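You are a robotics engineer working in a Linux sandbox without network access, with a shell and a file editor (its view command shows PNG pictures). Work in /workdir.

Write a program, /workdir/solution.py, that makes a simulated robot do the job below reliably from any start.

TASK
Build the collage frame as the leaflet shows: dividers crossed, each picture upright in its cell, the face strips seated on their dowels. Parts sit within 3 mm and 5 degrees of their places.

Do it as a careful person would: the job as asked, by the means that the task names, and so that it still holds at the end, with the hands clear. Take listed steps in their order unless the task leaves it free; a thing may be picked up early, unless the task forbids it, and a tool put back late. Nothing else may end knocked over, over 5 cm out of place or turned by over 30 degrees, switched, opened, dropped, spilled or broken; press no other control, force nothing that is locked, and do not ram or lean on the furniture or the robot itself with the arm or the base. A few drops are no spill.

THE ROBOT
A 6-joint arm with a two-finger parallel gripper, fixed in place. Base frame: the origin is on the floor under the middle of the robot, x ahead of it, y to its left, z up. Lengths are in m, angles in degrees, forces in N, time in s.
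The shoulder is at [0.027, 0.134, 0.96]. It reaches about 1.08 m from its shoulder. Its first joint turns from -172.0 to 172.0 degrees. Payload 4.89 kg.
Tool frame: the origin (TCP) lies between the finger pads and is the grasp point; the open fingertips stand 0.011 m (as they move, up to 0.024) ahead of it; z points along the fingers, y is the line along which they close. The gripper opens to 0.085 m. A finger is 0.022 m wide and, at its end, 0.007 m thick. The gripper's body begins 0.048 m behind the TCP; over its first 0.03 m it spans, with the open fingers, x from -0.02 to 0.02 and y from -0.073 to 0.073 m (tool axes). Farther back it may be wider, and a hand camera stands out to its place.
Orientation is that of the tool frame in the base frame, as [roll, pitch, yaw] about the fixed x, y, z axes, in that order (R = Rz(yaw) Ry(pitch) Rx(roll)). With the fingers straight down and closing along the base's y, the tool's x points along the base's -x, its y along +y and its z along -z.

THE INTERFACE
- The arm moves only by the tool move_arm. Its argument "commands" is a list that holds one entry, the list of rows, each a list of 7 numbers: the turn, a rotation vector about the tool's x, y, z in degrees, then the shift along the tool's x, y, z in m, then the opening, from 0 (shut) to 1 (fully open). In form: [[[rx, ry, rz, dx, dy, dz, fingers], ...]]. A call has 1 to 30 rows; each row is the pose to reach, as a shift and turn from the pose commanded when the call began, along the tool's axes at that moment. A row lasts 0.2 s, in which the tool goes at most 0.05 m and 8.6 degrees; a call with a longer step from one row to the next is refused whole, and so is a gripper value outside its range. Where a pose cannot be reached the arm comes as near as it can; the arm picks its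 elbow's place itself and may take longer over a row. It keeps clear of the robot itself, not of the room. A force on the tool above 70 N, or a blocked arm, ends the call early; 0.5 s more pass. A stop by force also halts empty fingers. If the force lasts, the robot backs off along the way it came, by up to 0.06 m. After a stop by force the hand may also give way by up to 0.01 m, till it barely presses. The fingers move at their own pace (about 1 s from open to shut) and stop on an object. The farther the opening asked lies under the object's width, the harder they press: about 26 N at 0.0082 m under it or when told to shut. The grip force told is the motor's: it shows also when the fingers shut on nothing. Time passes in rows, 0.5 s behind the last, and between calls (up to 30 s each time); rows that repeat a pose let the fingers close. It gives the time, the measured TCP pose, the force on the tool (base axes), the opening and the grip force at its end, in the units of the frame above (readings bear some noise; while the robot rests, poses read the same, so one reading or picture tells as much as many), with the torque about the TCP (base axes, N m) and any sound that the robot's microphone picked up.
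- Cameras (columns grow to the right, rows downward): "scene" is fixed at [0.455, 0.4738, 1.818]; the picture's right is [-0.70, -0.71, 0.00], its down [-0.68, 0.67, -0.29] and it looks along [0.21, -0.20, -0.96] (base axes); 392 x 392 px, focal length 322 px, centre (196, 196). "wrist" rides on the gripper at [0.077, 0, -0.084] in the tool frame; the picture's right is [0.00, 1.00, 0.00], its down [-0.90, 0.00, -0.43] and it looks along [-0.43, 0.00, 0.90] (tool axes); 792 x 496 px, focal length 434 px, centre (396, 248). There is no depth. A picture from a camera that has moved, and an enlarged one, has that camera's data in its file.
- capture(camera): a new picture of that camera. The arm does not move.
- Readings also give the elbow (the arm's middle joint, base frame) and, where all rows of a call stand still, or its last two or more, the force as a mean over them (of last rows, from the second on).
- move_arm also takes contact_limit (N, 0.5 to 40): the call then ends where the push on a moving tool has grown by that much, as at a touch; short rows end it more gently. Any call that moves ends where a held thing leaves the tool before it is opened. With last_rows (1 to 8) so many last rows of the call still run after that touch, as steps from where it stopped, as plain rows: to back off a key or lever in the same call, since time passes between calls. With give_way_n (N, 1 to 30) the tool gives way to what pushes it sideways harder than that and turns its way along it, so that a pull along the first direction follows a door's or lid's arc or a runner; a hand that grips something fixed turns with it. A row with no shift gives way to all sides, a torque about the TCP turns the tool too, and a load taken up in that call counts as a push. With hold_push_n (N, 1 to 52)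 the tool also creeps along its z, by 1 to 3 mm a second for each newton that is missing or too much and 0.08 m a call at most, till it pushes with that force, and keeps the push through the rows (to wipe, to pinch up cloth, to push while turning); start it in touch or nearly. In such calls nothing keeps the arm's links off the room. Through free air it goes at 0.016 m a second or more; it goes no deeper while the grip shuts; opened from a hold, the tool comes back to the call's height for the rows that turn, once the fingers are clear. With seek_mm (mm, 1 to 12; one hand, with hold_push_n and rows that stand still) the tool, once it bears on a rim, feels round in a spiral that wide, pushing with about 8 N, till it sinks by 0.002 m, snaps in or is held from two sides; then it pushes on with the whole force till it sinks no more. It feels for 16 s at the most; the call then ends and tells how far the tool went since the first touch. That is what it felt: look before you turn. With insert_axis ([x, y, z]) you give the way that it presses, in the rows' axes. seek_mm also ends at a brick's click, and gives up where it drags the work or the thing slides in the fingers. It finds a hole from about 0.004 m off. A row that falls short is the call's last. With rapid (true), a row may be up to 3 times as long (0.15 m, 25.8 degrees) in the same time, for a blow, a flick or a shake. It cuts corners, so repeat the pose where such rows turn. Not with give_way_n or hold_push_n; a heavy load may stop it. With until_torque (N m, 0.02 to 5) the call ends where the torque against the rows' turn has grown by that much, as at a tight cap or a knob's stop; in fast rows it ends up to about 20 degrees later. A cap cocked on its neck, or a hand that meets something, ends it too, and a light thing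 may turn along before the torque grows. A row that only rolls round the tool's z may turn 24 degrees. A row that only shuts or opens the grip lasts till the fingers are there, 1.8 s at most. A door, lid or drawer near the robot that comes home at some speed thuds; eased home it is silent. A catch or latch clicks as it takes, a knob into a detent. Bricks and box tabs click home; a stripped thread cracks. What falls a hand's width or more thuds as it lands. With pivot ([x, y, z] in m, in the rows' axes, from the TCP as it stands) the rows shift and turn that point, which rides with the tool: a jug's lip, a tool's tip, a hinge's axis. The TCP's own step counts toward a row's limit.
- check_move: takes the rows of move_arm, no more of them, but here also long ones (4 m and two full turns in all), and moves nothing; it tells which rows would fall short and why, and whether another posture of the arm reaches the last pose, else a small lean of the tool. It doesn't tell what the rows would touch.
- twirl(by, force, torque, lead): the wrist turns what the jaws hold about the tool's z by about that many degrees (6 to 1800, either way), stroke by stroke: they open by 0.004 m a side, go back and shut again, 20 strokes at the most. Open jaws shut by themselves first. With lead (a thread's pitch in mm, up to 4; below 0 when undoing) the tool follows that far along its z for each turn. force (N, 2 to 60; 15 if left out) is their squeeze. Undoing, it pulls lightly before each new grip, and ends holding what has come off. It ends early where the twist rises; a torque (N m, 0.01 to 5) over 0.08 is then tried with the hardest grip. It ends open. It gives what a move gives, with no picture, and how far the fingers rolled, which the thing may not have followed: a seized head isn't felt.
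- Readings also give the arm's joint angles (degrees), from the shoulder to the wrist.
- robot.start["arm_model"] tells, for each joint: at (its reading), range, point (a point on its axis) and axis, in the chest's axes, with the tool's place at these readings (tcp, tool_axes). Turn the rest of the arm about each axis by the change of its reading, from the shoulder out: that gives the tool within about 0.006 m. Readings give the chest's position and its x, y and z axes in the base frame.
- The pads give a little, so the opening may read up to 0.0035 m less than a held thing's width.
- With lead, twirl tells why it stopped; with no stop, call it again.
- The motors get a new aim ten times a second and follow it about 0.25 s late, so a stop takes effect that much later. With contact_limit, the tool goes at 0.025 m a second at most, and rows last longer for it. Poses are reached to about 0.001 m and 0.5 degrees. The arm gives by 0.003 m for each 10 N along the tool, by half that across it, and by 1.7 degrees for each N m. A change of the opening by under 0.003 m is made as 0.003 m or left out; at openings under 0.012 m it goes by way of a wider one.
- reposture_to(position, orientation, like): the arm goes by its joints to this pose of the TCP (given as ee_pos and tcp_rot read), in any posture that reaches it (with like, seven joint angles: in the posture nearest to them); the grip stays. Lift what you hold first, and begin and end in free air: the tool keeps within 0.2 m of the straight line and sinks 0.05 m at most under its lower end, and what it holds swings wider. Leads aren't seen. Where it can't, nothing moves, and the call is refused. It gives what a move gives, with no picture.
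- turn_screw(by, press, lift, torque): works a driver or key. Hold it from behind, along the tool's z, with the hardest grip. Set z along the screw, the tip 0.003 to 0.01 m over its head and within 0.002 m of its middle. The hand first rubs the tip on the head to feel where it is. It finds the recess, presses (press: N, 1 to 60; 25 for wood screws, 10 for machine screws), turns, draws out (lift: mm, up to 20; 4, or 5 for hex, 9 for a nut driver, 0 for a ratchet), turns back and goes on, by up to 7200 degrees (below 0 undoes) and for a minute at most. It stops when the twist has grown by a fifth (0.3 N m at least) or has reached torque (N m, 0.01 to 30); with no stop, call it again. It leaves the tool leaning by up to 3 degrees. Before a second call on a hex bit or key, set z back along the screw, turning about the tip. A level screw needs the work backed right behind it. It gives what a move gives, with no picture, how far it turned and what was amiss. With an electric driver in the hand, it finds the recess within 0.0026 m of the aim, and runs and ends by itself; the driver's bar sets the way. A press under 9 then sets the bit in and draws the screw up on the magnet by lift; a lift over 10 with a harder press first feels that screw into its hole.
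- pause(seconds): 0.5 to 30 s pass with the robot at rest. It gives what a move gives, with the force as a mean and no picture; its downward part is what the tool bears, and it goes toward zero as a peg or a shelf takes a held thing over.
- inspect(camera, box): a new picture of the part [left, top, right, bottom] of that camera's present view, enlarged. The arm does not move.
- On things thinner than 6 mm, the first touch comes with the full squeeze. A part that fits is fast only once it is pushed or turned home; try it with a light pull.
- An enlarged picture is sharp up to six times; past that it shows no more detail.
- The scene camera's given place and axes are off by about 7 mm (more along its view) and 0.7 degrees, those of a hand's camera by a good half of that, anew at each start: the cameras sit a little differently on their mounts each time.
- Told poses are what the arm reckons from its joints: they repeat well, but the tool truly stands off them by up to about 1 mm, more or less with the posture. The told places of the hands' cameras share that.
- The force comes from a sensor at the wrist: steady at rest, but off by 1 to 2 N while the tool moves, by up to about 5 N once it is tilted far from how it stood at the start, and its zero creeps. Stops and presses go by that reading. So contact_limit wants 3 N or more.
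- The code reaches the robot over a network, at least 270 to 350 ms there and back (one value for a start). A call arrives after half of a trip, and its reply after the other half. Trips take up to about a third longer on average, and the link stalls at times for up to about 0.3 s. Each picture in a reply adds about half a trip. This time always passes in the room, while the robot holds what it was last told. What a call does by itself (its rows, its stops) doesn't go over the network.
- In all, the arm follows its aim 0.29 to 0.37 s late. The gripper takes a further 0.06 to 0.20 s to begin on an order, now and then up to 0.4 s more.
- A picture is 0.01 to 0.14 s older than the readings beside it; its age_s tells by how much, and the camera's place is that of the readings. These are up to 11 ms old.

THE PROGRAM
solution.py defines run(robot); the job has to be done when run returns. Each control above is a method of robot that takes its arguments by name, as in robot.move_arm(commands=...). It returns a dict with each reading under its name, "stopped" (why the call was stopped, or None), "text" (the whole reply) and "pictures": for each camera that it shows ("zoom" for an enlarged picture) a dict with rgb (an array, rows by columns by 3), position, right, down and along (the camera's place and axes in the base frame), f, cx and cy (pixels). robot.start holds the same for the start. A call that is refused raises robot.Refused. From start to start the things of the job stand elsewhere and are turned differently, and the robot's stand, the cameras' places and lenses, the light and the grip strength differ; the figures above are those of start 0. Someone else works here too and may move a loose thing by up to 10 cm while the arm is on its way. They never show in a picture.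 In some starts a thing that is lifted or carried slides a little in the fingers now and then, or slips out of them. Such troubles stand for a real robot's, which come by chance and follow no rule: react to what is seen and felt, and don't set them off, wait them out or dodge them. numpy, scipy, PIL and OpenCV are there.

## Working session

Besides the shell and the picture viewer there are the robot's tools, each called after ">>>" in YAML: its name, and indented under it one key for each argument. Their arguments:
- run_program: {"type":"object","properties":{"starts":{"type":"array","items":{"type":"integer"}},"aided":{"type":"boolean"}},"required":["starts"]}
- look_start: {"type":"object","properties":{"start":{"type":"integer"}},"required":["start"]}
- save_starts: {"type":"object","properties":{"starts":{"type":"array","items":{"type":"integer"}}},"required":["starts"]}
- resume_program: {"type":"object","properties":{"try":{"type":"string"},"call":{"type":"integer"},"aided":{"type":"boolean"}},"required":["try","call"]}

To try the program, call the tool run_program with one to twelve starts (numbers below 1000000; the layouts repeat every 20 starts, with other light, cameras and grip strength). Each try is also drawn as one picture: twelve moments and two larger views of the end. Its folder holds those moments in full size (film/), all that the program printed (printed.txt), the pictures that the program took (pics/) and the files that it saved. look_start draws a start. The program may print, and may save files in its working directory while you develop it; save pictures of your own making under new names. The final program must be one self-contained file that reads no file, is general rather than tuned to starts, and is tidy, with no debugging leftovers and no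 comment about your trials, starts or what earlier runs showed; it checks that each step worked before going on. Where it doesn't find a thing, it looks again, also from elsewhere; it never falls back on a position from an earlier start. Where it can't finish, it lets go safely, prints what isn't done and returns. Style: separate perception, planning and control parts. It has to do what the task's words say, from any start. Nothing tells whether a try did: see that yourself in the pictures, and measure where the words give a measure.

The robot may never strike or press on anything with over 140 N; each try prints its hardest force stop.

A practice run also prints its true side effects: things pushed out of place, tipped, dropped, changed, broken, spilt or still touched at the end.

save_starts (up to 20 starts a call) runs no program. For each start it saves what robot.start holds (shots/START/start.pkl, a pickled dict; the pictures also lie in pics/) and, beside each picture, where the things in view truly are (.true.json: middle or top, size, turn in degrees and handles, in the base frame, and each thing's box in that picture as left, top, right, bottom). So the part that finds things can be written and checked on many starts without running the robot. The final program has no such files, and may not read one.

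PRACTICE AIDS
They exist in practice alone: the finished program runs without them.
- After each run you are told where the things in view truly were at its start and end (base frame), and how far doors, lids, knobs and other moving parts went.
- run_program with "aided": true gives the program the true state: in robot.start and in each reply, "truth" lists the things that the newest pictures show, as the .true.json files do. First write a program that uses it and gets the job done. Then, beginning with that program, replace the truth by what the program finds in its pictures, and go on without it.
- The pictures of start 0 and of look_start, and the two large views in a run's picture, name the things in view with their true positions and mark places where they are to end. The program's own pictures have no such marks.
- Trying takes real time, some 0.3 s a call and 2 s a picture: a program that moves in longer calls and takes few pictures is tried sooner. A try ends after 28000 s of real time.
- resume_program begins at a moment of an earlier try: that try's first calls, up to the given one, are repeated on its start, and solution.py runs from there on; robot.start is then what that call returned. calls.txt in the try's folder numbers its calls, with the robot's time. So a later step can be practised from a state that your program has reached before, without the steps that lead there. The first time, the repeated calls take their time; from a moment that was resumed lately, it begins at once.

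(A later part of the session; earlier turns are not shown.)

```bash
cd /workdir; cat dev/p3d_track.py dev/p4_kin.py dev/p4b_route.py dev/p4c_grasp.py
```

```text
# ======================================================================================
# Perception: checking on known things
# ======================================================================================

NEARBY = (twists(x=spread(6, 1), y=spread(6, 1), yaw=spread(3, 1)), twists(x=spread(2, 1), z=spread(4, 1), pitch=spread(3, 1)))


def style_of(kind):
    return "colour" if kind is BLOCK else "dark"


def lies_flat(kind, p):
    """Whether it is a divider that lies on one of its faces."""
    return kind.family == "divider" and abs(p[2, 1]) > 0.8


def find_again(views, part, bench, least=GOOD_FIT):
    """The part as close views show it at about its known place, however it lies now; None if it is not there."""
    others, supports = bench.solids(part), bench.supports(part)
    seed = shift(*part.pose[:3, 3]) @ turn(Z, heading_of(part.pose[:3, 0]))
    if part.kind is BLOCK:
        fit = fit_shape(views, BLOCK.shape, "colour", search_shape(views, BLOCK.shape, "colour", part.pose, NEARBY, others),
                        leeway(3, 3, 3, 5, 5, 5), others=others)
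        merit, p = (fit.quality, fit.pose) if fit.quality > GOOD_FIT + 0.1 else fit_block(views, seed, others, supports)
        reading = read_block(views, p) if merit > least - 0.08 else None
        return reading and replace(reading[0], merit=merit)
    merit, p = judge_bar(views, part.kind, search_shape(views, part.kind.shape, "dark", part.pose, NEARBY, others), others)
    merit *= settled(Part(part.kind, p), supports)
    if merit < SURE_FIT:
        merit, p = max((merit, p), fit_bar(views, part.kind, seed, others, supports), key=lambda r: r[0])
    if lies_flat(part.kind, p) and abs(p[2, 2]) < 0.26:     # a slight roll of its narrow face hardly shows
        p = p @ turn(X, np.degrees(np.arctan(p[2, 2] / p[2, 1])))
    return replace(part, pose=p, merit=merit) if merit > least else None


def track_part(view, part, others):
    """Fits a part that is expected to lie where it was, to one more view."""
    return fit_shape([view], part.kind.shape, style_of(part.kind), part.pose, leeway(1, 1, 0.4, 0.5, 0.5, 0.7), others=others)


def track_held(view, held):
    """Fits the part in the fingers. The pads keep it in line, but it may slide and swivel between them."""
    shape, style, about = held.kind.shape, style_of(held.kind), inverse(held.pose)
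    guess, reaches = view.tool @ held.pose, (2, 1, 0.5, 0.3)
    if held.kind.family == "divider":   # seen edge-on, it shows neither its depth nor its swivel
        slack, grid, pitches = leeway(3, 0.5, 0.02, 0.1, 0.02, 0.02), twists(x=spread(14, 0.5), y=spread(1, 0.5)), (0,)
    else:
        slack, grid = leeway(3, 0.5, 1.5, 0.5, 2, 0.05), twists(x=spread(12, 1), z=spread(8, 2), pitch=spread(8, 2))
        pitches = (0, -14, 14, -28, 28)

    def plausibility(fit):
        return fit.quality - gap(guess, fit.pose)[1] / 150

    best = fit_shape([view], shape, style, guess, slack, reaches, about=about)
    if best.quality < SURE_FIT:
        starts = [search_shape([view], shape, style, guess @ about @ turn(Y, pitch) @ held.pose, [grid], about=about)
                  for pitch in pitches]
        rival = max((fit_shape([view], shape, style, p, slack, reaches, about=about) for p in starts), key=plausibility)
        best = rival if plausibility(rival) > plausibility(best) + 0.04 else best
    if style == "dark":     # the two edges of an end face lie close together and are easily confused
        p = search_shape([view], shape, style, best.pose, [twists(x=spread(3, 0.2))], about=about, play=0.2 * MM)
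        best = fit_shape([view], shape, style, p, slack, (0.6, 0.4, 0.3), about=about)
    return best


def track_seated(views, part, others):
    """Fits a part that has been let go in its place, where it may have stuck on the way down."""
    shape, style, slack = part.kind.shape, style_of(part.kind), leeway(1, 1, 2, 2, 2, 1)
    grid = twists(z=np.arange(0, 10.1, 1), pitch=spread(6, 0.75), roll=spread(12, 3) if part.kind is BLOCK else (0,))
    home, raised_up = (fit_shape(views, shape, style, p, slack, (1.5, 1.0, 0.6), others)
                       for p in (part.pose, search_shape(views, shape, style, part.pose, [grid], others)))
    return raised_up if raised_up.quality > home.quality + 0.05 else home


def track_case(views, bench, in_front=()):
    """The pose of the case, which lies loose between its corner stops on a loose mat; None if the views do not tell."""
    def fitted(p):
        others = [solid for part in [*replace(bench, case=p).parts(), *in_front] for solid in part.solids]
        return fit_shape(views, CASE, "light", p, leeway(1.5, 1.5, 1, 0.15, 0.15, 0.7), (2.5, 1.2, 0.6, 0.4), others)

    fit = fitted(bench.case)
    if fit.quality > 0.5 and fit.matched > 40:
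        return fit.pose
    # It may have been pushed along: each round dark spot near one of its holes is tried as that hole.
    middle = bench.case[:3, 3]
    spots = [spot for view in views[:2] for spot in view.onto_level(view.dark_spots(3.2 * MM * view.scale(middle)), middle[2])]
    fits = [fitted(shift(*spot) @ turn(Z, yaw) @ shift(*-hole) @ bench.case) for spot in spots
            for hole in apply(bench.case, HOLES) if np.linalg.norm(spot - hole) < 0.05 for yaw in (0, -2, 2)]
    fit = max(fits, key=lambda f: f.quality * f.matched, default=fit)
    return fit.pose if fit.quality > 0.65 and fit.matched > 30 else None


# ======================================================================================
# Planning: reach, clearance, viewpoints and routes
# ======================================================================================

class Kinematics:
    """Closed-form kinematics of the arm, with its lengths taken from the robot's own model."""

    def __init__(self, start):
        model = start["arm_model"]
        real = [0, 1, 3, 4, 5, 6]
        points = np.array(model["point"])[real] + start["chest position"]
        axes = np.array(model["axis"])[real]
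        tcp = np.array(model["tcp"]) + start["chest position"]
        side = unit(axes[1])
        in_plane = points - np.outer((points - points[0]) @ side, side)
        self.base = points[0]
        self.offset = (points[5] - points[0]) @ side
        self.upper = np.linalg.norm(in_plane[2] - in_plane[1])
        self.fore = np.linalg.norm(in_plane[3] - in_plane[2])
        self.link = (points[5] - points[4]) @ -axes[4]
        self.hand = (tcp - points[4]) @ axes[5]
        self.limits = np.array(model["range"])[real] + [4.0, -4.0]
        self.limits[2, 0] = 14.0

    def joints(self, tool):
        """Joint angles (degrees) of the elbow-up posture, or None out of reach."""
        x, z = tool[:3, 0], tool[:3, 2]
        wrist = tool[:3, 3] - self.hand * z - self.base
        radius = np.hypot(wrist[0], wrist[1])
        if radius < self.offset + 0.12:
            return None
        pan = np.arctan2(wrist[1], wrist[0]) - np.arcsin(self.offset / radius)
        out, side = np.array([np.cos(pan), np.sin(pan), 0.0]), np.array([-np.sin(pan), np.cos(pan), 0.0])
        if abs(z @ side) > 0.93:
            return None
        link = unit(np.cross(z, side))
        reach, height = (wrist - self.link * link) @ out, (wrist - self.link * link)[2]
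        cosine = (reach ** 2 + height ** 2 - self.upper ** 2 - self.fore ** 2) / (2 * self.upper * self.fore)
        if abs(cosine) > 1.0:
            return None
        elbow = np.arccos(cosine)
        lift = np.arctan2(reach, height) - np.arctan2(self.fore * np.sin(elbow), self.upper + self.fore * cosine)
        bend = lift + elbow + np.arctan2(link[2], link @ out)
        roll = np.arctan2(-x @ np.cross(z, link), -x @ link)
        angles = np.degrees([pan, lift, elbow, bend, np.arccos(z @ side), roll])
        inside = np.all(angles >= self.limits[:, 0]) and np.all(angles <= self.limits[:, 1])
        return angles if inside else None

    def forward(self, angles):
        """The tool's pose, and the middles of the arm's bulky joints near the hand."""
        pan, lift, elbow, bend, swing, roll = np.radians(angles)
        out, side = np.array([np.cos(pan), np.sin(pan), 0.0]), np.array([-np.sin(pan), np.cos(pan), 0.0])
        forearm_end = (self.base + self.upper * (np.sin(lift) * out + np.cos(lift) * Z)
                       + self.fore * (np.sin(lift + elbow) * out + np.cos(lift + elbow) * Z))
        rise = bend - lift - elbow
        link = np.cos(rise) * out + np.sin(rise) * Z
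        z = np.cos(swing) * side + np.sin(swing) * np.cross(side, link)
        x = -np.cos(roll) * link - np.sin(roll) * np.cross(z, link)
        corner = forearm_end + self.offset * side
        wrist = corner + self.link * link
        tool = pose(np.column_stack([x, np.cross(z, x), z]), wrist + self.hand * z)
        return tool, np.array([forearm_end, (forearm_end + corner) / 2, corner, (corner + wrist) / 2, wrist])


@lru_cache(maxsize=None)
def hand_outline(millimetres):
    """Points along the hand's edges at this opening, in the tool's axes."""
    return np.vstack([Shape(finger_solids(millimetres * MM)).outline, Shape(PALM, spacing=12 * MM).outline])


def hand_points(width, held=None):
    points = hand_outline(int(round(width / MM)))
    return points if held is None else np.vstack([points, apply(held.pose, held.kind.shape.outline)])


WRIST_RADIUS = 0.068    # of the room that each of the wrist's joints takes up
SIGHT_TILT = 15.5       # degrees between the fingers and the middle of the camera's unobstructed field
TRAVEL_HEIGHT = 0.028   # of the lowest point of hand and load, above the case's rim
APPROACH = 0.04         # the last, guarded stretch of the way to a part
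RELEASE = 0.008         # how much wider than a part the fingers open to let go of it


class Planner:
    """Finds poses and routes that the arm can reach without touching anything."""

    def __init__(self, start, optics, bench):
        self.kinematics, self.optics, self.bench = Kinematics(start), optics, bench

    def room(self, tool, points, obstacles, enough=0.01):
        """The clearance of these points of the tool, and of the wrist; -1 out of reach."""
        angles = self.kinematics.joints(tool)
        if angles is None:
            return -1.0
        wrist = obstacles.clearance(self.kinematics.forward(angles)[1], WRIST_RADIUS + enough) - WRIST_RADIUS
        return min(obstacles.clearance(apply(tool, points), enough), wrist)

    def viewpoint(self, point, distance, heading, tilt):
        """A free pose that looks at the point, as nearly as may be from the side asked for."""
        obstacles, hand = self.bench.obstacles(), hand_points(FULL_OPENING)
        changes = itertools.product(range(-180, 180, 15), range(-12, 49, 6), (0, 0.04, 0.08))
        for swing, lean, back in sorted(changes, key=lambda c: abs(c[0]) / 4 + abs(c[1]) + 300 * c[2]):
            tool = hand_turn(heading + swing, tilt + lean - SIGHT_TILT)
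            sight = self.optics.mount[:3, 3] + (distance + back) * turn(Y, -SIGHT_TILT)[:3, 2]
            tool[:3, 3] = point - tool[:3, :3] @ sight
            if self.room(tool, hand, obstacles, 0.03) >= 0.03 and self.kinematics.joints(shift(0.01) @ tool) is not None:
                return tool
        return None

    def aloft(self, tool, points):
        """The pose above, at which it is safe to travel. It is drawn in a little where the arm's reach ends."""
        above = raised(tool, max(self.bench.case[2, 3] + TRAVEL_HEIGHT - apply(tool, points)[:, 2].min(), 0.0))
        options = (shift(-back * MM) @ above for back in (0, 4, 8, 12, 16))
        return next((p for p in options if self.kinematics.joints(p) is not None), above)

    def sweep(self, a, b):
        """Poses along a straight line, turning the way that the joints allow; None if out of reach."""
        first, last = self.kinematics.joints(a), self.kinematics.joints(b)
        if first is None or last is None:
            return None
        for count in range(int(gap(a, b)[0] / 0.035) + 1, 200):
            path = [pose(self.kinematics.forward(first + (last - first) * share)[0][:3, :3], blend(a, b, share)[:3, 3])
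                    for share in np.linspace(0, 1, count + 1)]
            if max(gap(p, q)[1] for p, q in zip(path, path[1:])) < 7.5:
                return path[1:]
        return None

    def route(self, start, goal, points):
        """Poses that lead up, across and down to the goal; None if there is no way."""
        obstacles, up, over = self.bench.obstacles(), self.aloft(start, points), self.aloft(goal, points)
        middle = self.sweep(up, over)
        if middle is None:
            return None
        middle = middle[(len(middle) - 1) // 2]
        for back, rise in ((0, 0), (0, 0.03), (0.08, 0), (0.08, 0.04), (0.16, 0.03), (0.16, 0.1), (0.05, 0.2)):
            via = self.aloft(shift(-back, 0, rise) @ middle, points)
            legs = [self.sweep(up, via), self.sweep(via, over)] if back or rise else [self.sweep(up, over)]
            if all(legs) and all(self.room(tool, points, obstacles, 0.004) >= 0.004 for leg in legs for tool in leg):
                return straight(start, up, 0.015) + sum(legs, []) + straight(over, goal, 0.02)
        return None


def straight(a, b, step):
    """Poses from a (left out) to b, this far apart."""
    distance, angle = gap(a, b)
    count = int(np.ceil(max(distance / step, angle / 6) - 1e-3))
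    return [blend(a, b, (k + 1) / count) for k in range(count)]


# ======================================================================================
# Planning: grasps
# ======================================================================================

@dataclass(frozen=True)
class Handling:
    """How one family of parts is held and put in (mm)."""

    depths: tuple       # of the fingertips below the part's top, the best first
    plays: tuple        # between each pad and the part on the way down
    end_margin: float   # how far from its end the middle of the pads must stay
    end_in_view: float  # how far its end should lie beyond the hand camera, along the tool's x
    hover: float        # above its seat, while it is lined up
    aside: float        # outward of its seat, while it is measured
    let_go: float       # the most that it may be above its seat when the fingers open
    looseness: float    # its play in its seat, as a multiple of a divider's
    via: tuple = ()     # (y, z) from its seat on the way down, to pass its neighbours' mitres


HANDLING = {"divider": Handling((10, 8, 6), (6, 3.5, 2), 12, 1, 17, 12, 1, 1.0),
            "block": Handling((7, 5.5), (8, 5, 3), 12, 0, 21, 0, 10, 1.7),
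            "strip": Handling((12.5, 11), (7, 4, 2.5), 35, 9, 21, 33, 4, 2.0, ((-3, 21), (-3, 12), (0, 12)))}
SIDE_ROOM = 1.5 * MM    # between the open fingers and what is beside them
PLAIN_GRASP = 6.0       # a grasp that costs more is only used to put the part down for a better one
MOST_LEAN = 74          # degrees of the fingers from straight down, near the table
TOPPLE_TILTS = (18, 21, 25)     # degrees above level that tip over a divider standing on a pad
RESTING_TILT = 7                # at which it neither tips nor slides
PITCHES = (0, 8, -8, 16, -16, 25, -25, 35, 45, 60)
SIDE_DEPTHS = {"divider": (6, 3), "block": (12, 8), "strip": (20, 17)}

# How a part may be let go on its way to upright, the best first. It falls onto the nearest face from there.
STOPOVERS = {"divider": [turn(X, roll) for roll in (0, 90, -90, 135, -135)],
             "block": [np.eye(4)] + [turn(axis, way * tilt) for tilt in (15, 30, 90, 100) for axis in (X, Y) for way in both(1)],
             "strip": [turn(X, roll) for roll in (0, 12, -12, 24, -24, 32, -32, 40, -40, 90, 104, 110, 115, 180)]}


@dataclass
class Grasp:
    hold: np.ndarray    # the tool in the part's axes
    width: float
    opening: float
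    cost: float = 0.0
    depth: float = np.inf


def grip_box(kind, inward):
    """Middle and size of what the pads close on, and the depths to go to. An upturned strip offers its narrow underside."""
    if kind.family == "strip" and inward[2] > 0:
        return DOWEL_Y * MM * Y, kind.size - 6 * MM * Y, (6, 4.5)
    return np.zeros(3), kind.size, HANDLING[kind.family].depths if inward[2] else SIDE_DEPTHS[kind.family]


def make_hold(kind, inward, closing, depth, offset, pitch):
    """The tool's pose in the part's axes, with the fingertips this deep under the face that they pass."""
    along, (middle, size, _) = np.cross(closing, inward), grip_box(kind, inward)
    tips = pose(np.column_stack([along, closing, inward]), middle + offset * along + (depth - abs(inward @ size) / 2) * inward)
    return tips @ turn(Y, pitch) @ shift(z=-fingertip(abs(closing @ size)))


def lowest_axis(p):
    """That of a part's axes which points down the most."""
    return min((X, -X, Y, -Y, Z, -Z), key=lambda axis: p[2, :3] @ axis)


def seats_of(place):
    return [place.seat, place.seat @ turn(Z, 180)] if place.kind.family == "divider" else [place.seat]


class GraspPlanner(Planner):
    """Chooses how to take a part, and how to bring it to its place."""

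    def grasps(self, kind, inward, centred=False):
        """The ways to take a part with the fingers pointing about along one of its axes, the best first."""
        handling, found = HANDLING[kind.family], []
        _, size, depths = grip_box(kind, inward)
        for closing in (X, -X, Y, -Y, Z, -Z):
            width, reach = abs(closing @ size), abs(np.cross(closing, inward) @ size) / 2
            if closing @ inward or width > 0.06:
                continue
            best = max(reach - self.optics.mount[0, 3] - handling.end_in_view * MM, -0.008) * (inward[2] < 0 and reach > 0.03)
            offsets = [x for x in best + spread(0.12, 0.008) if abs(x) < max(reach - handling.end_margin * MM, MM)]
            if kind.family == "strip" and closing[2]:
                offsets = [x for x in offsets if np.abs(kind.marks - x).min() > 0.017]
            offsets, pitches = ((0, -0.004, 0.004), (0,)) if centred else (offsets, PITCHES)
            for (deep, depth), (tight, play), offset, pitch in itertools.product(
                    enumerate(depths), enumerate(handling.plays), offsets, pitches):
                cost = deep + 1.2 * tight + abs(pitch) / 5 + max(offset - best, 4 * (best - offset)) / 0.016
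                found.append((cost, closing, depth * MM, offset, pitch, width, width + 2 * play * MM))
        for cost, closing, depth, offset, pitch, width, opening in sorted(found, key=lambda g: g[0]):
            yield Grasp(make_hold(kind, inward, closing, depth, offset, pitch), width, opening, cost, depth)

    def plain_grasps(self, part):
        """The grasps from above that are good enough to bring a part to its place."""
        upright = lean_of(part.pose[:3, 2]) < 55
        return itertools.takewhile(lambda grasp: upright and grasp.cost < PLAIN_GRASP, self.grasps(part.kind, -Z))

    def can_hold(self, p, grasp, obstacles, margin=SIDE_ROOM):
        """Whether the hand has room at a part at p and on its way there. The margin may be less below the fingers."""
        tool, hand = p @ grasp.hold, hand_points(grasp.opening + 2 * (SIDE_ROOM - margin))
        return (self.room(tool, hand, obstacles) >= margin and self.room(tool, hand_points(grasp.width), obstacles) > 0
                and self.room(tool @ shift(z=-APPROACH), hand, obstacles) >= margin
                and self.kinematics.joints(shift(0.004, 0, 0.06) @ tool) is not None)

    def difficulty(self, part):
        """The cost of the best plain grasp that the part offers where it lies; it is high if there is none."""
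        obstacles = self.bench.obstacles(part)
        costs = (grasp.cost for grasp in self.plain_grasps(part) if self.can_hold(part.pose, grasp, obstacles))
        return next(costs, PLAIN_GRASP + lean_of(part.pose[:3, 2]) // 55)

    def release_height(self, kind, seat, hold, width, obstacles):
        """The least height above its seat at which the hand has room with this part; None if it is too high."""
        tool = self.bench.case @ seat @ hold
        hand = np.vstack([hand_points(width), hand_points(width + RELEASE)])
        if self.kinematics.joints(shift(0.004, 0, 0.06) @ tool) is None:
            return None
        heights = np.arange(0, HANDLING[kind.family].let_go + 0.1, 0.5) * MM
        if self.room(raised(tool, heights[-1]), hand, obstacles) < 0.6 * MM:
            return None
        return next(h for h in heights if self.room(raised(tool, h), hand, obstacles) >= 0.6 * MM)

    def direct_grasp(self, part, place, obstacles):
        """(grasp, seat) to bring the part straight to its place, or None."""
        best, least = None, PLAIN_GRASP
        for grasp in itertools.takewhile(lambda g: g.cost < least, self.plain_grasps(part)):
            if not self.can_hold(part.pose, grasp, obstacles):
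                continue
            tight = 3 - min(self.room(part.pose @ grasp.hold, hand_points(grasp.opening), obstacles) / MM, 3)
            for seat in seats_of(place):
                height = self.release_height(part.kind, seat, grasp.hold, grasp.width, obstacles)
                if height is not None:
                    rolls = [self.kinematics.joints(p @ grasp.hold)[5] for p in (part.pose, self.bench.case @ seat)]
                    cost = grasp.cost + tight + 0.1 * height / MM + np.abs(rolls).sum() / 400
                    if cost < least:
                        best, least = (grasp, seat), cost
        return best

    def free_spots(self, part, stance, obstacles):
        """Poses in this stance with room around, the nearest first.

        A strip goes on the rails, a flat divider across the case, where it can be gripped deeply, and all else on the mat."""
        kind, body = part.kind, np.vstack([solid.corners for solid in part.kind.body])
        stance, room = raised(stance, -apply(stance, body)[:, 2].min()), 0.004
        if kind.family == "strip":
            spots = [shift(0, y * MM, RAIL_TOP) @ turn(Z, way) @ stance for y in range(200, 385, 12) for way in (0, 180)]
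        elif lies_flat(kind, stance):
            spots = [shift(0, y * MM) @ turn(Z, way) @ stance for y in (0, 61, -61) for way in (0, 180)]
        else:
            spots = [shift(x * MM, y * MM, MAT) @ turn(Z, way) @ stance for way in range(0, 360, 45)
                     for x in range(-165, 76, 24) for y in range(-390, 391, 30)]
            spots, room = [p for p in spots if np.all(np.abs(apply(p, body)[:, :2] + (0.035, 0)) < (0.155, 0.42))], 0.012
        spots = [self.bench.case @ spot for spot in spots]
        spots.sort(key=lambda p: np.linalg.norm(p[:3, 3] - part.pose[:3, 3]) + np.abs(p[:3, 0] - part.pose[:3, 0]).sum() / 20)
        return [p for p in spots if obstacles.clearance(apply(p, kind.shape.outline) + room * Z, room) > 0.95 * room]

    def parking(self, part, place, grasp, spots, obstacles):
        """One of the spots at which the part can be let go with this grasp, and taken well again; or None."""
        grasp = replace(grasp, opening=grasp.width + RELEASE)
        for drop in (0.0, 2 * MM, 4 * MM):
            for p in itertools.islice((p for p in spots[:150] if self.can_hold(raised(p, drop), grasp, obstacles, 0.6 * MM)), 30):
                if lean_of(p[:3, 2]) > 1 or self.direct_grasp(replace(part, pose=p), place, obstacles):
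                    return raised(p, drop)
        return None

    def detour(self, part, place, obstacles):
        """(grasp, spot) to put the part down in a better stance or where there is more room; or None."""
        kind = part.kind
        options = list(self.grasps(kind, lowest_axis(part.pose)))
        possible = lru_cache(None)(lambda k: self.can_hold(part.pose, options[k], obstacles, 0.6 * MM))
        for stance in (s for s in STOPOVERS[kind.family] if lean_of(s[:3, 2]) < lean_of(part.pose[:3, 2]) + 20):
            lowest = apply(stance, kind.shape.corners)[:, 2].min() - (0.016 if kind.family == "strip" else 0.003)
            clear = (k for k, g in enumerate(options) if lean_of(-(stance @ g.hold)[:3, 2]) < MOST_LEAN
                     and apply(stance @ g.hold, hand_points(g.width))[:, 2].min() > lowest and possible(k))
            chosen = [options[k] for k in itertools.islice(clear, 0, 56, 2)]
            spots = self.free_spots(part, stance, obstacles) if chosen else []
            for grasp in chosen:
                spot = self.parking(part, place, grasp, spots, obstacles)
                if spot is not None:
                    return grasp, spot
        return None

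    def slanted_grasp(self, part, obstacles):
        """A grasp across the corners, or a very shallow one, of a part that offers no other; or None."""
        corners, options = np.vstack([solid.corners for solid in part.kind.body]), []
        for roll in (0, 15, -15, 30, -30, 44, -44):
            squares = self.grasps(part.kind, lowest_axis(part.pose @ turn(X, roll)))
            for square, deeper in itertools.product(itertools.islice(squares, 600), (0.0, 0.003, 0.006) if roll else (-0.0025,)):
                hold = turn(X, roll) @ square.hold
                across = apply(inverse(hold), corners)[:, 1]
                width, cost = np.ptp(across), square.cost + abs(roll) / 15 - deeper / 0.002
                if square.depth + deeper > 2.9 * MM:
                    hold = hold @ shift(0, across.min() + width / 2, deeper)
                    options.append(Grasp(hold, width, width + square.opening - square.width, cost))
        options.sort(key=lambda grasp: grasp.cost)
        return next((grasp for grasp in options if self.can_hold(part.pose, grasp, obstacles, 0.6 * MM)), None)

    def edge_grasp(self, part, obstacles):
        """A grasp across the middle of a divider that lies flat, with the fingertips well past it; or None."""
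        options = self.grasps(part.kind, lowest_axis(part.pose), centred=True) if lies_flat(part.kind, part.pose) else ()
        options = [grasp for grasp in options if grasp.depth > 5 * MM and self.can_hold(part.pose, grasp, obstacles)]
        return min(options, key=lambda g: g.cost + abs(self.kinematics.joints(part.pose @ g.hold)[5]) / 400, default=None)

    def upswing(self, held):
        """How to swing the fingers up till a divider, held by its edges, would topple towards the palm; or None.

        Gives a function for the tool's pose at a tilt above level. The divider's lower edge comes onto the lower pad."""
        obstacles, points, way = self.bench.obstacles(), hand_points(0.024, held), np.sign(held.pose[1, 2])
        for x, height, y, pointing in itertools.product((-0.08, -0.13, -0.18), np.arange(0.17, 0.36, 0.02),
                                                        (0.28, -0.25, 0.0), (135, 120, 150, -135, 105)):
            point = apply(self.bench.case, (x, y, MAT + height))
            start = shift(*point) @ hand_turn(heading_of(point - self.kinematics.base) + pointing - 90 * way)

            def tilted(tilt):
                return start @ turn(X, -way * (90 + tilt))

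            if all(self.room(tilted(tilt), points, obstacles, 0.02) >= 0.02 for tilt in range(max(TOPPLE_TILTS), -91, -5)):
                return tilted
        return None

    def slide_out(self, part, obstacles):
        """(tool, move) to press the shut fingers on a hemmed-in part and draw it to where it can be gripped; or None.

        A divider that stands on its head is laid flat by this."""
        inward, heading = lowest_axis(part.pose), heading_of(part.pose[:3, 0])
        top, options = apply(part.pose, -inward * part.kind.size / 2), list(self.grasps(part.kind, inward, centred=True))
        outline = apply(raised(part.pose, 2 * MM), part.kind.shape.outline)
        for distance, way in itertools.product((0.006, 0.01, 0.014, 0.02, 0.03), (90, -90, 0, 180, 45, -45, 135, -135)):
            move = distance * turn(Z, heading + way)[:3, 0]
            stations = np.outer((0.3, 0.6, 1.0), move)
            if (apply(inverse(self.bench.case), top + move)[0] < TABLE_FRONT + 0.012
                    or any(obstacles.clearance(outline + station) < 0 for station in stations)
                    or not any(self.can_hold(shift(*move) @ part.pose, grasp, obstacles, 0.6 * MM) for grasp in options)):
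                continue
            for lead, twist in itertools.product((0.0, 0.003), (0, 180, 90, 270)):
                tool = shift(*top + lead * unit(move)) @ hand_turn(heading + twist) @ shift(z=-fingertip(0))
                if all(self.room(shift(*station) @ tool, hand_points(0), obstacles) > 1.5 * MM for station in (0 * move, *stations)):
                    return tool, move
        return None
```

```bash
cd /workdir; cat dev/p5_arm.py dev/p6_job.py
```

```text
# ======================================================================================
# Control: the arm
# ======================================================================================

class Mishap(Exception):
    """A step did not go as planned; it is worth looking again and trying anew."""


class Arm:
    """Moves the tool to poses in the base frame."""

    def __init__(self, robot):
        self.robot, self.opening = robot, FULL_OPENING
        self.note(robot.start)
        self.aim = self.tool    # the commanded pose, from which the rows count
        self.grip = None        # the least and the most that the thing in the fingers may measure across

    def note(self, reply):
        self.tool, self.width, self.force = told_tool(reply), reply["gripper_width"], np.array(reply["force"])

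    def spans(self, *widths):
        """Whether the fingers stand as they would on a thing of this width, or of one between these."""
        return max(min(widths) - 5 * MM, 1.2 * MM) < self.width < max(widths) + 2.5 * MM

    def follow(self, path, **options):
        """Runs through the poses. Returns why it was stopped, or None."""
        for first in range(0, len(path), 30):
            stretch = path[first:first + 30]
            steps = [to_twist(inverse(self.aim) @ tool) for tool in stretch]
            rows = [np.r_[np.degrees(t[3:]), t[:3], self.opening / FULL_OPENING].tolist() for t in steps]
            try:
                reply = self.robot.move_arm(commands=[rows], **options)
            except self.robot.Refused as refusal:
                raise Mishap(f"a move was refused ({refusal})") from refusal
            self.note(reply)
            distance, angle = gap(stretch[-1], self.tool)
            astray = reply["stopped"] or distance > 1.5 * MM or angle > 0.8
            self.aim = blend(stretch[-1], self.tool, 1.0 if astray else 0.25)
            if self.grip and not self.spans(*self.grip):
                self.grip = None
                raise Mishap("the part slipped out of the fingers")
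            if reply["stopped"]:
                return reply["stopped"]
        return None

    def move(self, goal, step=0.015):
        return self.follow(straight(self.aim, goal, step) + [goal])

    def feel(self, goal, limit=5.0, step=0.004, via=()):
        """Goes straight to the goal unless it touches something. Returns whether it was stopped."""
        corners = [self.aim, *via, goal]
        path = [tool for a, b in zip(corners, corners[1:]) for tool in straight(a, b, step) + [b]]
        return self.follow(path, contact_limit=limit) is not None

    def settle(self, goal):
        for _ in range(3):
            distance, angle = gap(self.tool, goal)
            if distance > 0.8 * MM or angle > 0.5:
                self.move(goal)

    def line_up(self, goal, misfit):
        """Comes down to the goal till misfit(tool) is about 1 or less. Returns whether it touched something.

        The arm moves in whole millimetres and half degrees. A small wobble on the way changes what is left over."""
        above = raised(goal, 0.009)
        for attempt in range(20):
            roll, pitch = turn(X, (-2.5, 2.5)[attempt % 2]), turn(Y, (1.7, -1.7)[attempt % 2])
            wobble = [above, above @ roll, above @ roll @ pitch, above @ pitch] if attempt else []
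            if self.follow(straight(self.aim, above, 0.005) + wobble + [above] + straight(above, goal, 0.003) + [goal], contact_limit=5.0):
                return True
            if misfit(self.tool) < 1 + attempt / 15:
                break
        return False

    def set_opening(self, width):
        self.opening, self.grip = float(np.clip(width, 0.0, FULL_OPENING)), None
        self.follow([self.aim] * (3 + int(abs(self.width - self.opening) / 0.015)))

    def close_on(self, *widths):
        """Shuts the fingers. Returns whether they hold a thing of this width, or of one between these."""
        self.set_opening(0.0)
        self.grip = widths if self.spans(*widths) else None
        return self.grip is not None

    def picture(self):
        return self.robot.capture(camera="wrist")["pictures"]["wrist"]


# ======================================================================================
# Control: looking about
# ======================================================================================

BENCH_GUESS = shift(0.72, 0.17, 0.769)      # only tells where to look first
SEARCH = [(0.04, 0.0), (0.04, 0.25), (0.04, -0.25), (-0.12, 0.12), (-0.12, -0.12), (0.04, 0.5), (0.04, -0.5)]
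CALIBRATION = [(0.0, 0.13, 0.29, 0, 10), (0.08, 0.0, 0.27, 90, 20), (0.0, 0.0, 0.25, 160, 0), (0.0, 0.0, 0.23, 0, 32),
               (0.0, -0.13, 0.29, 0, 10), (-0.11, 0.0, 0.28, -100, 15)]
SURVEY = ([(-0.13, y, 0, 5) for y in (-0.38, -0.14, 0.14, 0.40)] + [(0.07, y, 0, 12) for y in (0.45, 0.22, -0.20, -0.40)]
          + [(x, y, heading, 15) for x, y, heading in ((-0.10, -0.42, -80), (0.0, -0.25, -80), (-0.12, -0.08, -80),
                                                       (-0.12, 0.12, 80), (0.0, 0.28, 80), (-0.10, 0.42, 80), (0.0, 0.52, 70))])
AROUND = [(-0.05, 0.0, 0, -5), (0.05, 0.0, 0, 25), (0.0, 0.06, 70, 22), (0.0, -0.06, -70, 22)]


class Scout:
    """Carries the hand camera about and keeps the picture of the bench up to date."""

    def __init__(self, robot):
        self.arm, self.optics, self.bench = Arm(robot), Optics(robot.start), Bench(BENCH_GUESS)
        self.planner = GraspPlanner(robot.start, self.optics, self.bench)
        self.held = None    # the part in the hand, with its pose in the tool's axes

    def travel(self, goal):
        points = hand_points(max(self.arm.width, self.arm.opening), self.held)
        path = self.planner.route(self.arm.aim, goal, points)
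        if path is None:
            raise Mishap("found no free way for the arm")
        stopped = self.arm.follow(path + [goal])
        if stopped:
            raise Mishap(f"the arm was stopped on its way ({stopped})")

    def look(self):
        return View(self.arm.picture(), self.optics, self.arm.tool, self.arm.width)

    def look_at(self, sights):
        """Views of (point, distance, heading, tilt), as far as they can be reached."""
        views = []
        for sight in sights:
            tool = self.planner.viewpoint(*sight)
            if tool is not None and self.planner.route(self.arm.aim, tool, hand_points(self.arm.opening)):
                self.travel(tool)
                views.append(self.look())
        return views

    def locate_case(self):
        """Finds the case and calibrates the hand camera on it."""
        for distance, (x, y) in itertools.product((0.5, 0.42), SEARCH):
            self.bench.case = BENCH_GUESS
            for view in self.look_at([(BENCH_GUESS[:3, 3] + (x, y, 0), distance, 0, 12)]):
                rough = find_case(view, BENCH_GUESS[2, 3])
                if rough is not None:
                    self.bench.case = rough
                    views = self.look_at([(apply(rough, (x, y, 0)), *sight) for x, y, *sight in CALIBRATION])
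                    case = calibrate(self.optics, views, rough)
                    if case is not None:
                        self.bench.case = case
                        return views
        raise Mishap("the frame's case was not found")

    def measure_case(self, views, in_front=()):
        case = track_case(views, self.bench, in_front)
        if case is not None:
            self.bench.case = case

    def survey(self, swing=0):
        sights = [(apply(self.bench.case, (x, y, MAT)), 0.35, heading + swing, tilt) for x, y, heading, tilt in SURVEY]
        return self.look_at(sights)

    def take_stock(self, views, least=GOOD_FIT):
        find_bars(views, self.bench, least)
        find_blocks(views, self.bench, least - 0.08)

    def look_round(self):
        """Finds the case, the leaflet and the loose parts."""
        views = self.locate_case() + self.survey()
        self.bench.leaflet = find_leaflet(views, self.bench)
        self.take_stock(views)

    def look_closely(self, p, distance=0.22):
        """Views of a part at p from two sides, with its length across the picture."""
        outward = heading_of(p[:3, 3] - self.planner.kinematics.base)
        heading = outward + (heading_of(p[:3, 0]) - outward) % 180 - 90
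        return self.look_at([(p[:3, 3], distance, heading, tilt) for tilt in (-12, 32)])

    def search_around(self, point):
        """Looks anew at everything near a point, and for whatever is missing there."""
        outward = heading_of(point - self.planner.kinematics.base)
        views = self.look_at([(point + (x, y, 0), 0.3, outward + heading, tilt) for x, y, heading, tilt in AROUND])
        self.measure_case(views)
        for part in [part for part in self.bench.loose if np.linalg.norm(part.pose[:3, 3] - point) < 0.16]:
            self.update(part, find_again(facing(views, part.kind, part.pose, 4), part, self.bench))
        self.take_stock(views)

    def update(self, part, seen):
        """Replaces what was known of a part by what was seen of it, which may be nothing."""
        self.bench.loose = [other for other in self.bench.loose
                            if other is not part and not (seen and seen.picture and other.picture is seen.picture)]
        if seen:
            self.bench.loose.append(seen)

    def awkwardness(self, part):
        """What lies on the frame has to go first; what is hemmed in or has to be turned over goes last."""
        on_frame = np.all(np.abs(apply(inverse(self.bench.case), part.pose[:3, 3])[:2]) < (0.11, 0.13))
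        return -1.0 if on_frame else self.planner.difficulty(part) + (part.merit < GOOD_FIT + 0.15) / 2

    def find(self, place):
        """A part for this place, measured from close by. If none is known, it looks all over and in the place itself."""
        for attempt in range(6):
            in_place = Part(place.kind, self.bench.target(place), place.picture) if attempt % 3 == 1 else None
            part = min(filter(place.takes, self.bench.loose), key=self.awkwardness, default=in_place)
            if part is None:
                views = self.survey(swing=25 * (attempt // 2 - 1))
                self.measure_case(views)
                self.take_stock(views, FAINT_FIT)
                if not any(map(place.takes, self.bench.loose)):
                    self.bench.refuted.clear()
                continue
            seen = find_again(self.look_closely(part.pose), part, self.bench, FAINT_FIT if part is in_place else GOOD_FIT)
            self.update(part, seen)
            if seen and place.takes(seen):
                return seen
            self.bench.refuted.append(part)
            self.search_around(part.pose[:3, 3])
        raise Mishap(f"no {place.name} was found")
```

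```bash
cd /workdir; cat dev/p7_build.py
```

```text
# ======================================================================================
# Control: handling the parts
# ======================================================================================

# Where to aim (mm along and across a divider, degrees) when it has not gone in at the first try.
NUDGES = np.array([(0, 0, 0), (0, 0, 0), (0.5, 0, 0), (-0.5, 0, 0), (0, 0.35, 0), (0, -0.35, 0),
                   (0, 0, 0.2), (0, 0, -0.2), (1, 0, 0), (-1, 0, 0)])


def height_above(kind, p, seat):
    """How far the highest corner of a part at p is above where it would be in its seat."""
    return (apply(p, kind.shape.corners) - apply(seat, kind.shape.corners))[:, 2].max()


def misfit(kind, p, seat):
    """How far the underside of a part at p lies beside its seat, in units of what is good enough."""
    ends = np.array([(x, 0, -1) for x in both(1)]) * kind.size / 2
    if kind.family == "strip":
        ends = np.array([(x, DOWEL_Y * MM, -(9 + DOWEL_LENGTH) * MM) for x in kind.marks])
    return np.max(np.abs(apply(inverse(seat) @ p, ends) - ends)[:, :2] / (0.3 * MM, 0.24 * MM))


class Handler(Scout):
    """Picks parts up, turns them over and puts them down."""

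    @property
    def carried(self):
        """The held part, with its pose in the base frame."""
        return replace(self.held, pose=self.arm.tool @ self.held.pose)

    def check_hold(self):
        """Measures how the part sits in the fingers. Returns the view."""
        view = self.look()
        fit = track_held(view, self.held)
        if fit.quality < 0.45:
            raise Mishap(f"the {self.held.name} is not in the fingers as it should be")
        self.held.pose = inverse(view.tool) @ fit.pose
        return view

    def check_picture(self, view):
        """Makes sure that a block in the fingers shows the picture that it was taken for, and the right way up."""
        part, doubt = read_block([view], self.carried.pose) or (None, 0.0)
        if doubt < -1.0 and (part.picture is not self.held.picture or gap(part.pose, self.carried.pose)[1] > 90):
            self.held = replace(part, pose=inverse(view.tool) @ part.pose)
            raise Mishap("the block in the fingers is not what it was taken for")

    def check_lying(self, part):
        """Makes sure that the part still lies where it was seen, and measures it once more."""
        fit = track_part(self.look(), part, self.bench.solids(part))
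        if fit.quality < 0.25 or gap(fit.pose, part.pose)[0] > 3 * MM:
            raise Mishap(f"the {part.name} has moved")
        part.pose = fit.pose

    def pick(self, part, grasp, *other_widths):
        arm = self.arm
        self.travel(part.pose @ grasp.hold @ shift(z=-APPROACH))
        arm.set_opening(grasp.opening)
        self.check_lying(part)
        tool, deeper = part.pose @ grasp.hold, 3 * MM if grasp.depth < 4 * MM else 0.0
        arm.settle(tool @ shift(z=-APPROACH))
        if arm.feel(tool @ shift(z=deeper), limit=4.0):
            if (inverse(tool) @ arm.tool)[2, 3] < -2 * MM:
                raise Mishap(f"the fingers met something on their way to the {part.name}")
            arm.move(raised(arm.aim, MM))
        self.bench.loose.remove(part)
        if not arm.close_on(grasp.width, *other_widths):
            self.bench.refuted.append(part)
            raise Mishap(f"the fingers did not close on the {part.name}")
        self.held = replace(part, pose=inverse(grasp.hold))
        arm.move(raised(arm.aim, 0.025), step=0.006)

    def release(self):
        """Lets go and draws the fingers back."""
        self.held = None
        self.arm.set_opening(min(self.arm.width + RELEASE, FULL_OPENING))
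        self.arm.move(self.arm.aim @ shift(z=-0.03), step=0.008)

    def lower(self, spot, deeper=0.0):
        """Brings the held part down to this pose, or till it touches."""
        tool = spot @ inverse(self.held.pose)
        self.travel(raised(tool, 0.02))
        self.arm.feel(raised(tool, -deeper), limit=5.0, step=0.0025)

    def put_down(self, spot):
        self.lower(spot, deeper=3 * MM if np.abs(spot[2, :3]).max() > 0.999 else 0.0)
        self.bench.loose.append(self.carried)
        self.release()

    def parking(self, place):
        """A spot at which to put the held part down as it is held, if possible upright."""
        part, obstacles = self.carried, self.bench.obstacles()
        grasp = Grasp(inverse(self.held.pose), self.arm.width, self.arm.width + RELEASE)
        for stance in (s for s in STOPOVERS[part.kind.family] if lean_of(-(s @ grasp.hold)[:3, 2]) < MOST_LEAN):
            spot = self.planner.parking(part, place, grasp, self.planner.free_spots(part, stance, obstacles), obstacles)
            if spot is not None:
                return spot
        raise Mishap(f"found no room to put the {part.name} down")

    def stand_up(self, part, place, grasp):
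        """Takes a flat divider by its edges, lets it topple onto a pad, grips its faces and stands it on the mat."""
        arm, kind = self.arm, part.kind
        self.pick(part, grasp)
        tilted = self.planner.upswing(self.held)
        if tilted is None:
            raise Mishap(f"found no room to turn the {part.name}")
        path = [tilted(tilt) for tilt in np.linspace(-90, RESTING_TILT, 20)]
        self.travel(path[0])
        arm.follow(path)
        for peak in TOPPLE_TILTS:
            arm.set_opening(kind.size[2] + 4 * MM)
            arm.follow([tilted(peak - short) for short in (11, 7, 4, 2, 1, 0, 0, 6, 12)] + path[-1:] * 2)
            toppled = arm.close_on(kind.size[1])
            if toppled or not arm.spans(kind.size[2]):
                break
        arm.follow(path[::-1])
        if not toppled:
            arm.close_on(kind.size[2])
            raise Mishap(f"the {part.name} did not topple in the fingers")
        self.held.pose = inverse(make_hold(kind, -Z, Y, 0.014, 0.0, 0.0))
        self.lower(self.parking(place), deeper=5 * MM)
        arm.move(raised(arm.aim, MM))
        arm.set_opening(kind.size[1] + RELEASE)
        arm.close_on(kind.size[1])
        self.bench.loose.append(self.carried)
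        self.release()

    def slide(self, part, tool, move):
        """Draws a part along under the shut fingers."""
        arm = self.arm
        self.travel(raised(tool, APPROACH))
        self.check_lying(part)
        arm.set_opening(0.0)
        if not arm.feel(raised(tool, -0.005), limit=4.0):
            raise Mishap(f"the fingers did not meet the {part.name}")
        arm.follow(straight(arm.aim, shift(*move) @ arm.aim, 0.0015), hold_push_n=6.0)
        part.pose = shift(*move) @ part.pose
        arm.move(raised(arm.aim, APPROACH), step=0.008)

    def free_hand(self, place):
        """Puts down whatever is in the fingers, and takes the hand up."""
        if self.held and self.arm.grip:
            try:
                self.arm.move(raised(self.arm.aim, 0.02), step=0.006)
                self.put_down(self.parking(place))
            except Mishap:
                if self.arm.grip:
                    self.arm.feel(raised(self.arm.aim, self.bench.case[2, 3] + TABLE - self.arm.aim[2, 3]), step=0.005)
        self.release()
        self.arm.move(self.planner.aloft(self.arm.aim, hand_points(FULL_OPENING)))
        self.arm.set_opening(FULL_OPENING)


# ======================================================================================
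# Control: building
# ======================================================================================

TRIES = 18  # for each place; turning a part over takes some of them, and a search of the whole bench three


class Builder(Handler):
    """Takes the parts one by one and puts them in their places."""

    def level_on_rim(self, beside):
        """Presses the held divider on the rim beside its slots, which levels it and tells how deep it is held."""
        arm, on_rim, load = self.arm, raised(beside, -FLOOR), self.arm.force[2]
        stopped = arm.feel(raised(on_rim, -0.005) @ inverse(self.held.pose), limit=7.0, step=0.0025)
        if not stopped and arm.force[2] < load + 3.0:
            raise Mishap(f"the {self.held.name} did not meet the rim")
        self.held.pose = inverse(arm.tool) @ raised(arm.tool @ self.held.pose, (on_rim - arm.tool @ self.held.pose)[2, 3])
        arm.move(raised(arm.aim, 0.01), step=0.005)

    def insert(self, place, seat):
        """Lines the held part up over its seat and lowers it in."""
        arm, kind, handling = self.arm, place.kind, HANDLING[place.kind.family]
        hover, aside = handling.hover * MM, shift(y=-handling.aside * MM)
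        for x, y, yaw in NUDGES * handling.looseness:
            self.travel(raised(self.bench.case @ seat @ aside, hover + 0.009) @ inverse(self.held.pose))
            if kind.family == "divider":
                self.level_on_rim(self.bench.case @ seat @ aside)
            self.measure_case([self.check_hold()], [self.carried])
            hold, target = inverse(self.held.pose), self.bench.case @ seat @ shift(x * MM, y * MM) @ turn(Z, yaw)
            release = self.planner.release_height(kind, seat, hold, arm.width, self.bench.obstacles())
            if release is None:
                break
            if not arm.line_up(raised(target, hover) @ hold, lambda tool: misfit(kind, tool @ self.held.pose, target)):
                via = [shift(*target[:3, :3] @ (0, y * MM, z * MM - hover)) @ arm.aim for y, z in handling.via]
                arm.feel(raised(arm.aim, release - hover), limit=6.0, step=0.002, via=via)
            if height_above(kind, arm.tool @ self.held.pose, target) < (handling.let_go + 1.5) * MM:
                return self.release()
            arm.move(raised(arm.aim, hover + 0.009 - (arm.tool @ self.held.pose - target)[2, 3]), step=0.006)
        raise Mishap(f"the {place.name} did not go in")

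    def press(self, place):
        """Pushes a part home with the shut fingers. Returns how far it is then felt to stand above its seat."""
        arm, kind, target = self.arm, place.kind, self.bench.target(place)
        spots = {"divider": [(x, 0) for x in both(0.055)], "block": [(0, 0)]}.get(kind.family)
        arm.set_opening(0.0)
        obstacles, felt = self.bench.obstacles(), []
        for x, y in spots or [(x, DOWEL_Y * MM) for x in kind.marks]:
            top = shift(*apply(target, (x, y, kind.size[2] / 2)))
            tools = [top @ hand_turn(heading_of(target[:3, 0]) + way) @ shift(z=-fingertip(0)) for way in (0, 180, 90, 270)]
            tools = [tool for tool in tools if self.planner.room(raised(tool, 0.012), hand_points(0), obstacles) > 0]
            for tool in sorted(tools, key=lambda t: gap(t, arm.tool)[1])[:1]:
                self.travel(raised(tool, 0.018))
                arm.feel(raised(tool, -0.012), limit=12.0 if spots else 30.0, step=0.003)
                felt.append(abs(arm.tool - tool)[2, 3])
                arm.move(raised(tool, 0.03))
        return max(felt, default=np.inf)

    def seat_height(self, place):
        """Looks how far the part stands above its seat; infinite if it is not there."""
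        self.arm.set_opening(FULL_OPENING)
        views = self.look_closely(self.bench.target(place))
        self.measure_case(views, [Part(place.kind, self.bench.target(place))])
        target = self.bench.target(place)
        fit = track_seated(views, Part(place.kind, target), self.bench.solids())
        beside = np.linalg.norm((fit.pose - target)[:2, 3])
        return height_above(place.kind, fit.pose, target) if fit.quality > 0.4 and beside < 3 * MM else np.inf

    def confirm(self, place):
        """Checks that the part is home, and presses it if it is not quite."""
        height = self.seat_height(place)
        if 1.5 * MM < height < 0.012:
            felt = self.press(place)
            height = self.seat_height(place) - (1.5 * MM if felt < 1.2 * MM else 0.0)
        place.filled = height < 2.4 * MM
        if not place.filled:
            place.doubts += 1
            self.bench.loose.append(Part(place.kind, self.bench.target(place), place.picture))
            raise Mishap(f"the {place.name} is not seated")

    def advance(self, place):
        """Gets a part into this place, or else into a stance from which that can be done."""
        self.arm.set_opening(FULL_OPENING)
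        part = self.find(place)
        obstacles = self.bench.obstacles(part)
        home = any(np.less(gap(part.pose, self.bench.case @ seat), (4 * MM, 10)).all() for seat in seats_of(place))
        if home and place.doubts % 3 != 2:
            self.bench.loose.remove(part)
            self.confirm(place)
        elif plan := self.planner.direct_grasp(part, place, obstacles):
            self.pick(part, plan[0])
            view = self.check_hold()
            if place.picture:
                self.check_picture(view)
            self.insert(place, plan[1])
            self.confirm(place)
        elif grasp := self.planner.edge_grasp(part, obstacles):
            self.stand_up(part, place, grasp)
        elif plan := self.planner.detour(part, place, obstacles):
            self.pick(part, plan[0])
            self.put_down(plan[1])
        elif plan := self.planner.slide_out(part, obstacles):
            self.slide(part, *plan)
        elif grasp := self.planner.slanted_grasp(part, obstacles):
            self.pick(part, grasp, *part.kind.size[1:])     # it may turn square to the pads
            self.put_down(self.parking(place))
        else:
            place.doubts = 0
            raise Mishap(f"found no way to take the {part.name}")

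    def recover(self, place):
        """Frees the hand and looks at what has become of the things around it."""
        spot = self.arm.tool[:3, 3] + 0.02 * self.arm.tool[:3, 2]
        self.free_hand(place)
        self.search_around(np.r_[spot[:2], self.bench.case[2, 3] + FLOOR])

    def do_step(self, places):
        """Fills the places of one step of the leaflet. Returns whether they are all filled."""
        tries = dict.fromkeys(places, 0)

        def order(place):
            return tries[place] // 5, min(map(self.awkwardness, filter(place.takes, self.bench.loose)), default=99)

        while waiting := [place for place in places if not place.filled and tries[place] < TRIES]:
            place = min(waiting, key=order)
            tries[place] += 1 if any(map(place.takes, self.bench.loose)) else 3
            try:
                self.advance(place)
            except Mishap as mishap:
                print(f"{place.name}: {mishap}")
                with suppress(Mishap):
                    self.recover(place)
        return all(place.filled for place in places)

    def build(self):
        self.look_round()
        for _, places in itertools.groupby(self.bench.places, key=lambda place: place.step):
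            if not self.do_step(list(places)):
                break

    def finish(self):
        """Takes the hand well clear of the bench and tells what is left undone."""
        undone = [place for place in self.bench.places if not place.filled]
        with suppress(Mishap):
            self.free_hand(undone[0] if undone else None)
            self.travel(shift(*self.bench.case[:3, 3] + (-0.2, 0, 0.25)) @ hand_turn())
        print("Not done: " + ", ".join(place.name for place in undone) if undone else "The frame is built.")


def run(robot):
    builder = Builder(robot)
    try:
        builder.build()
    except Mishap as mishap:
        print(mishap)
    finally:
        builder.finish()
```

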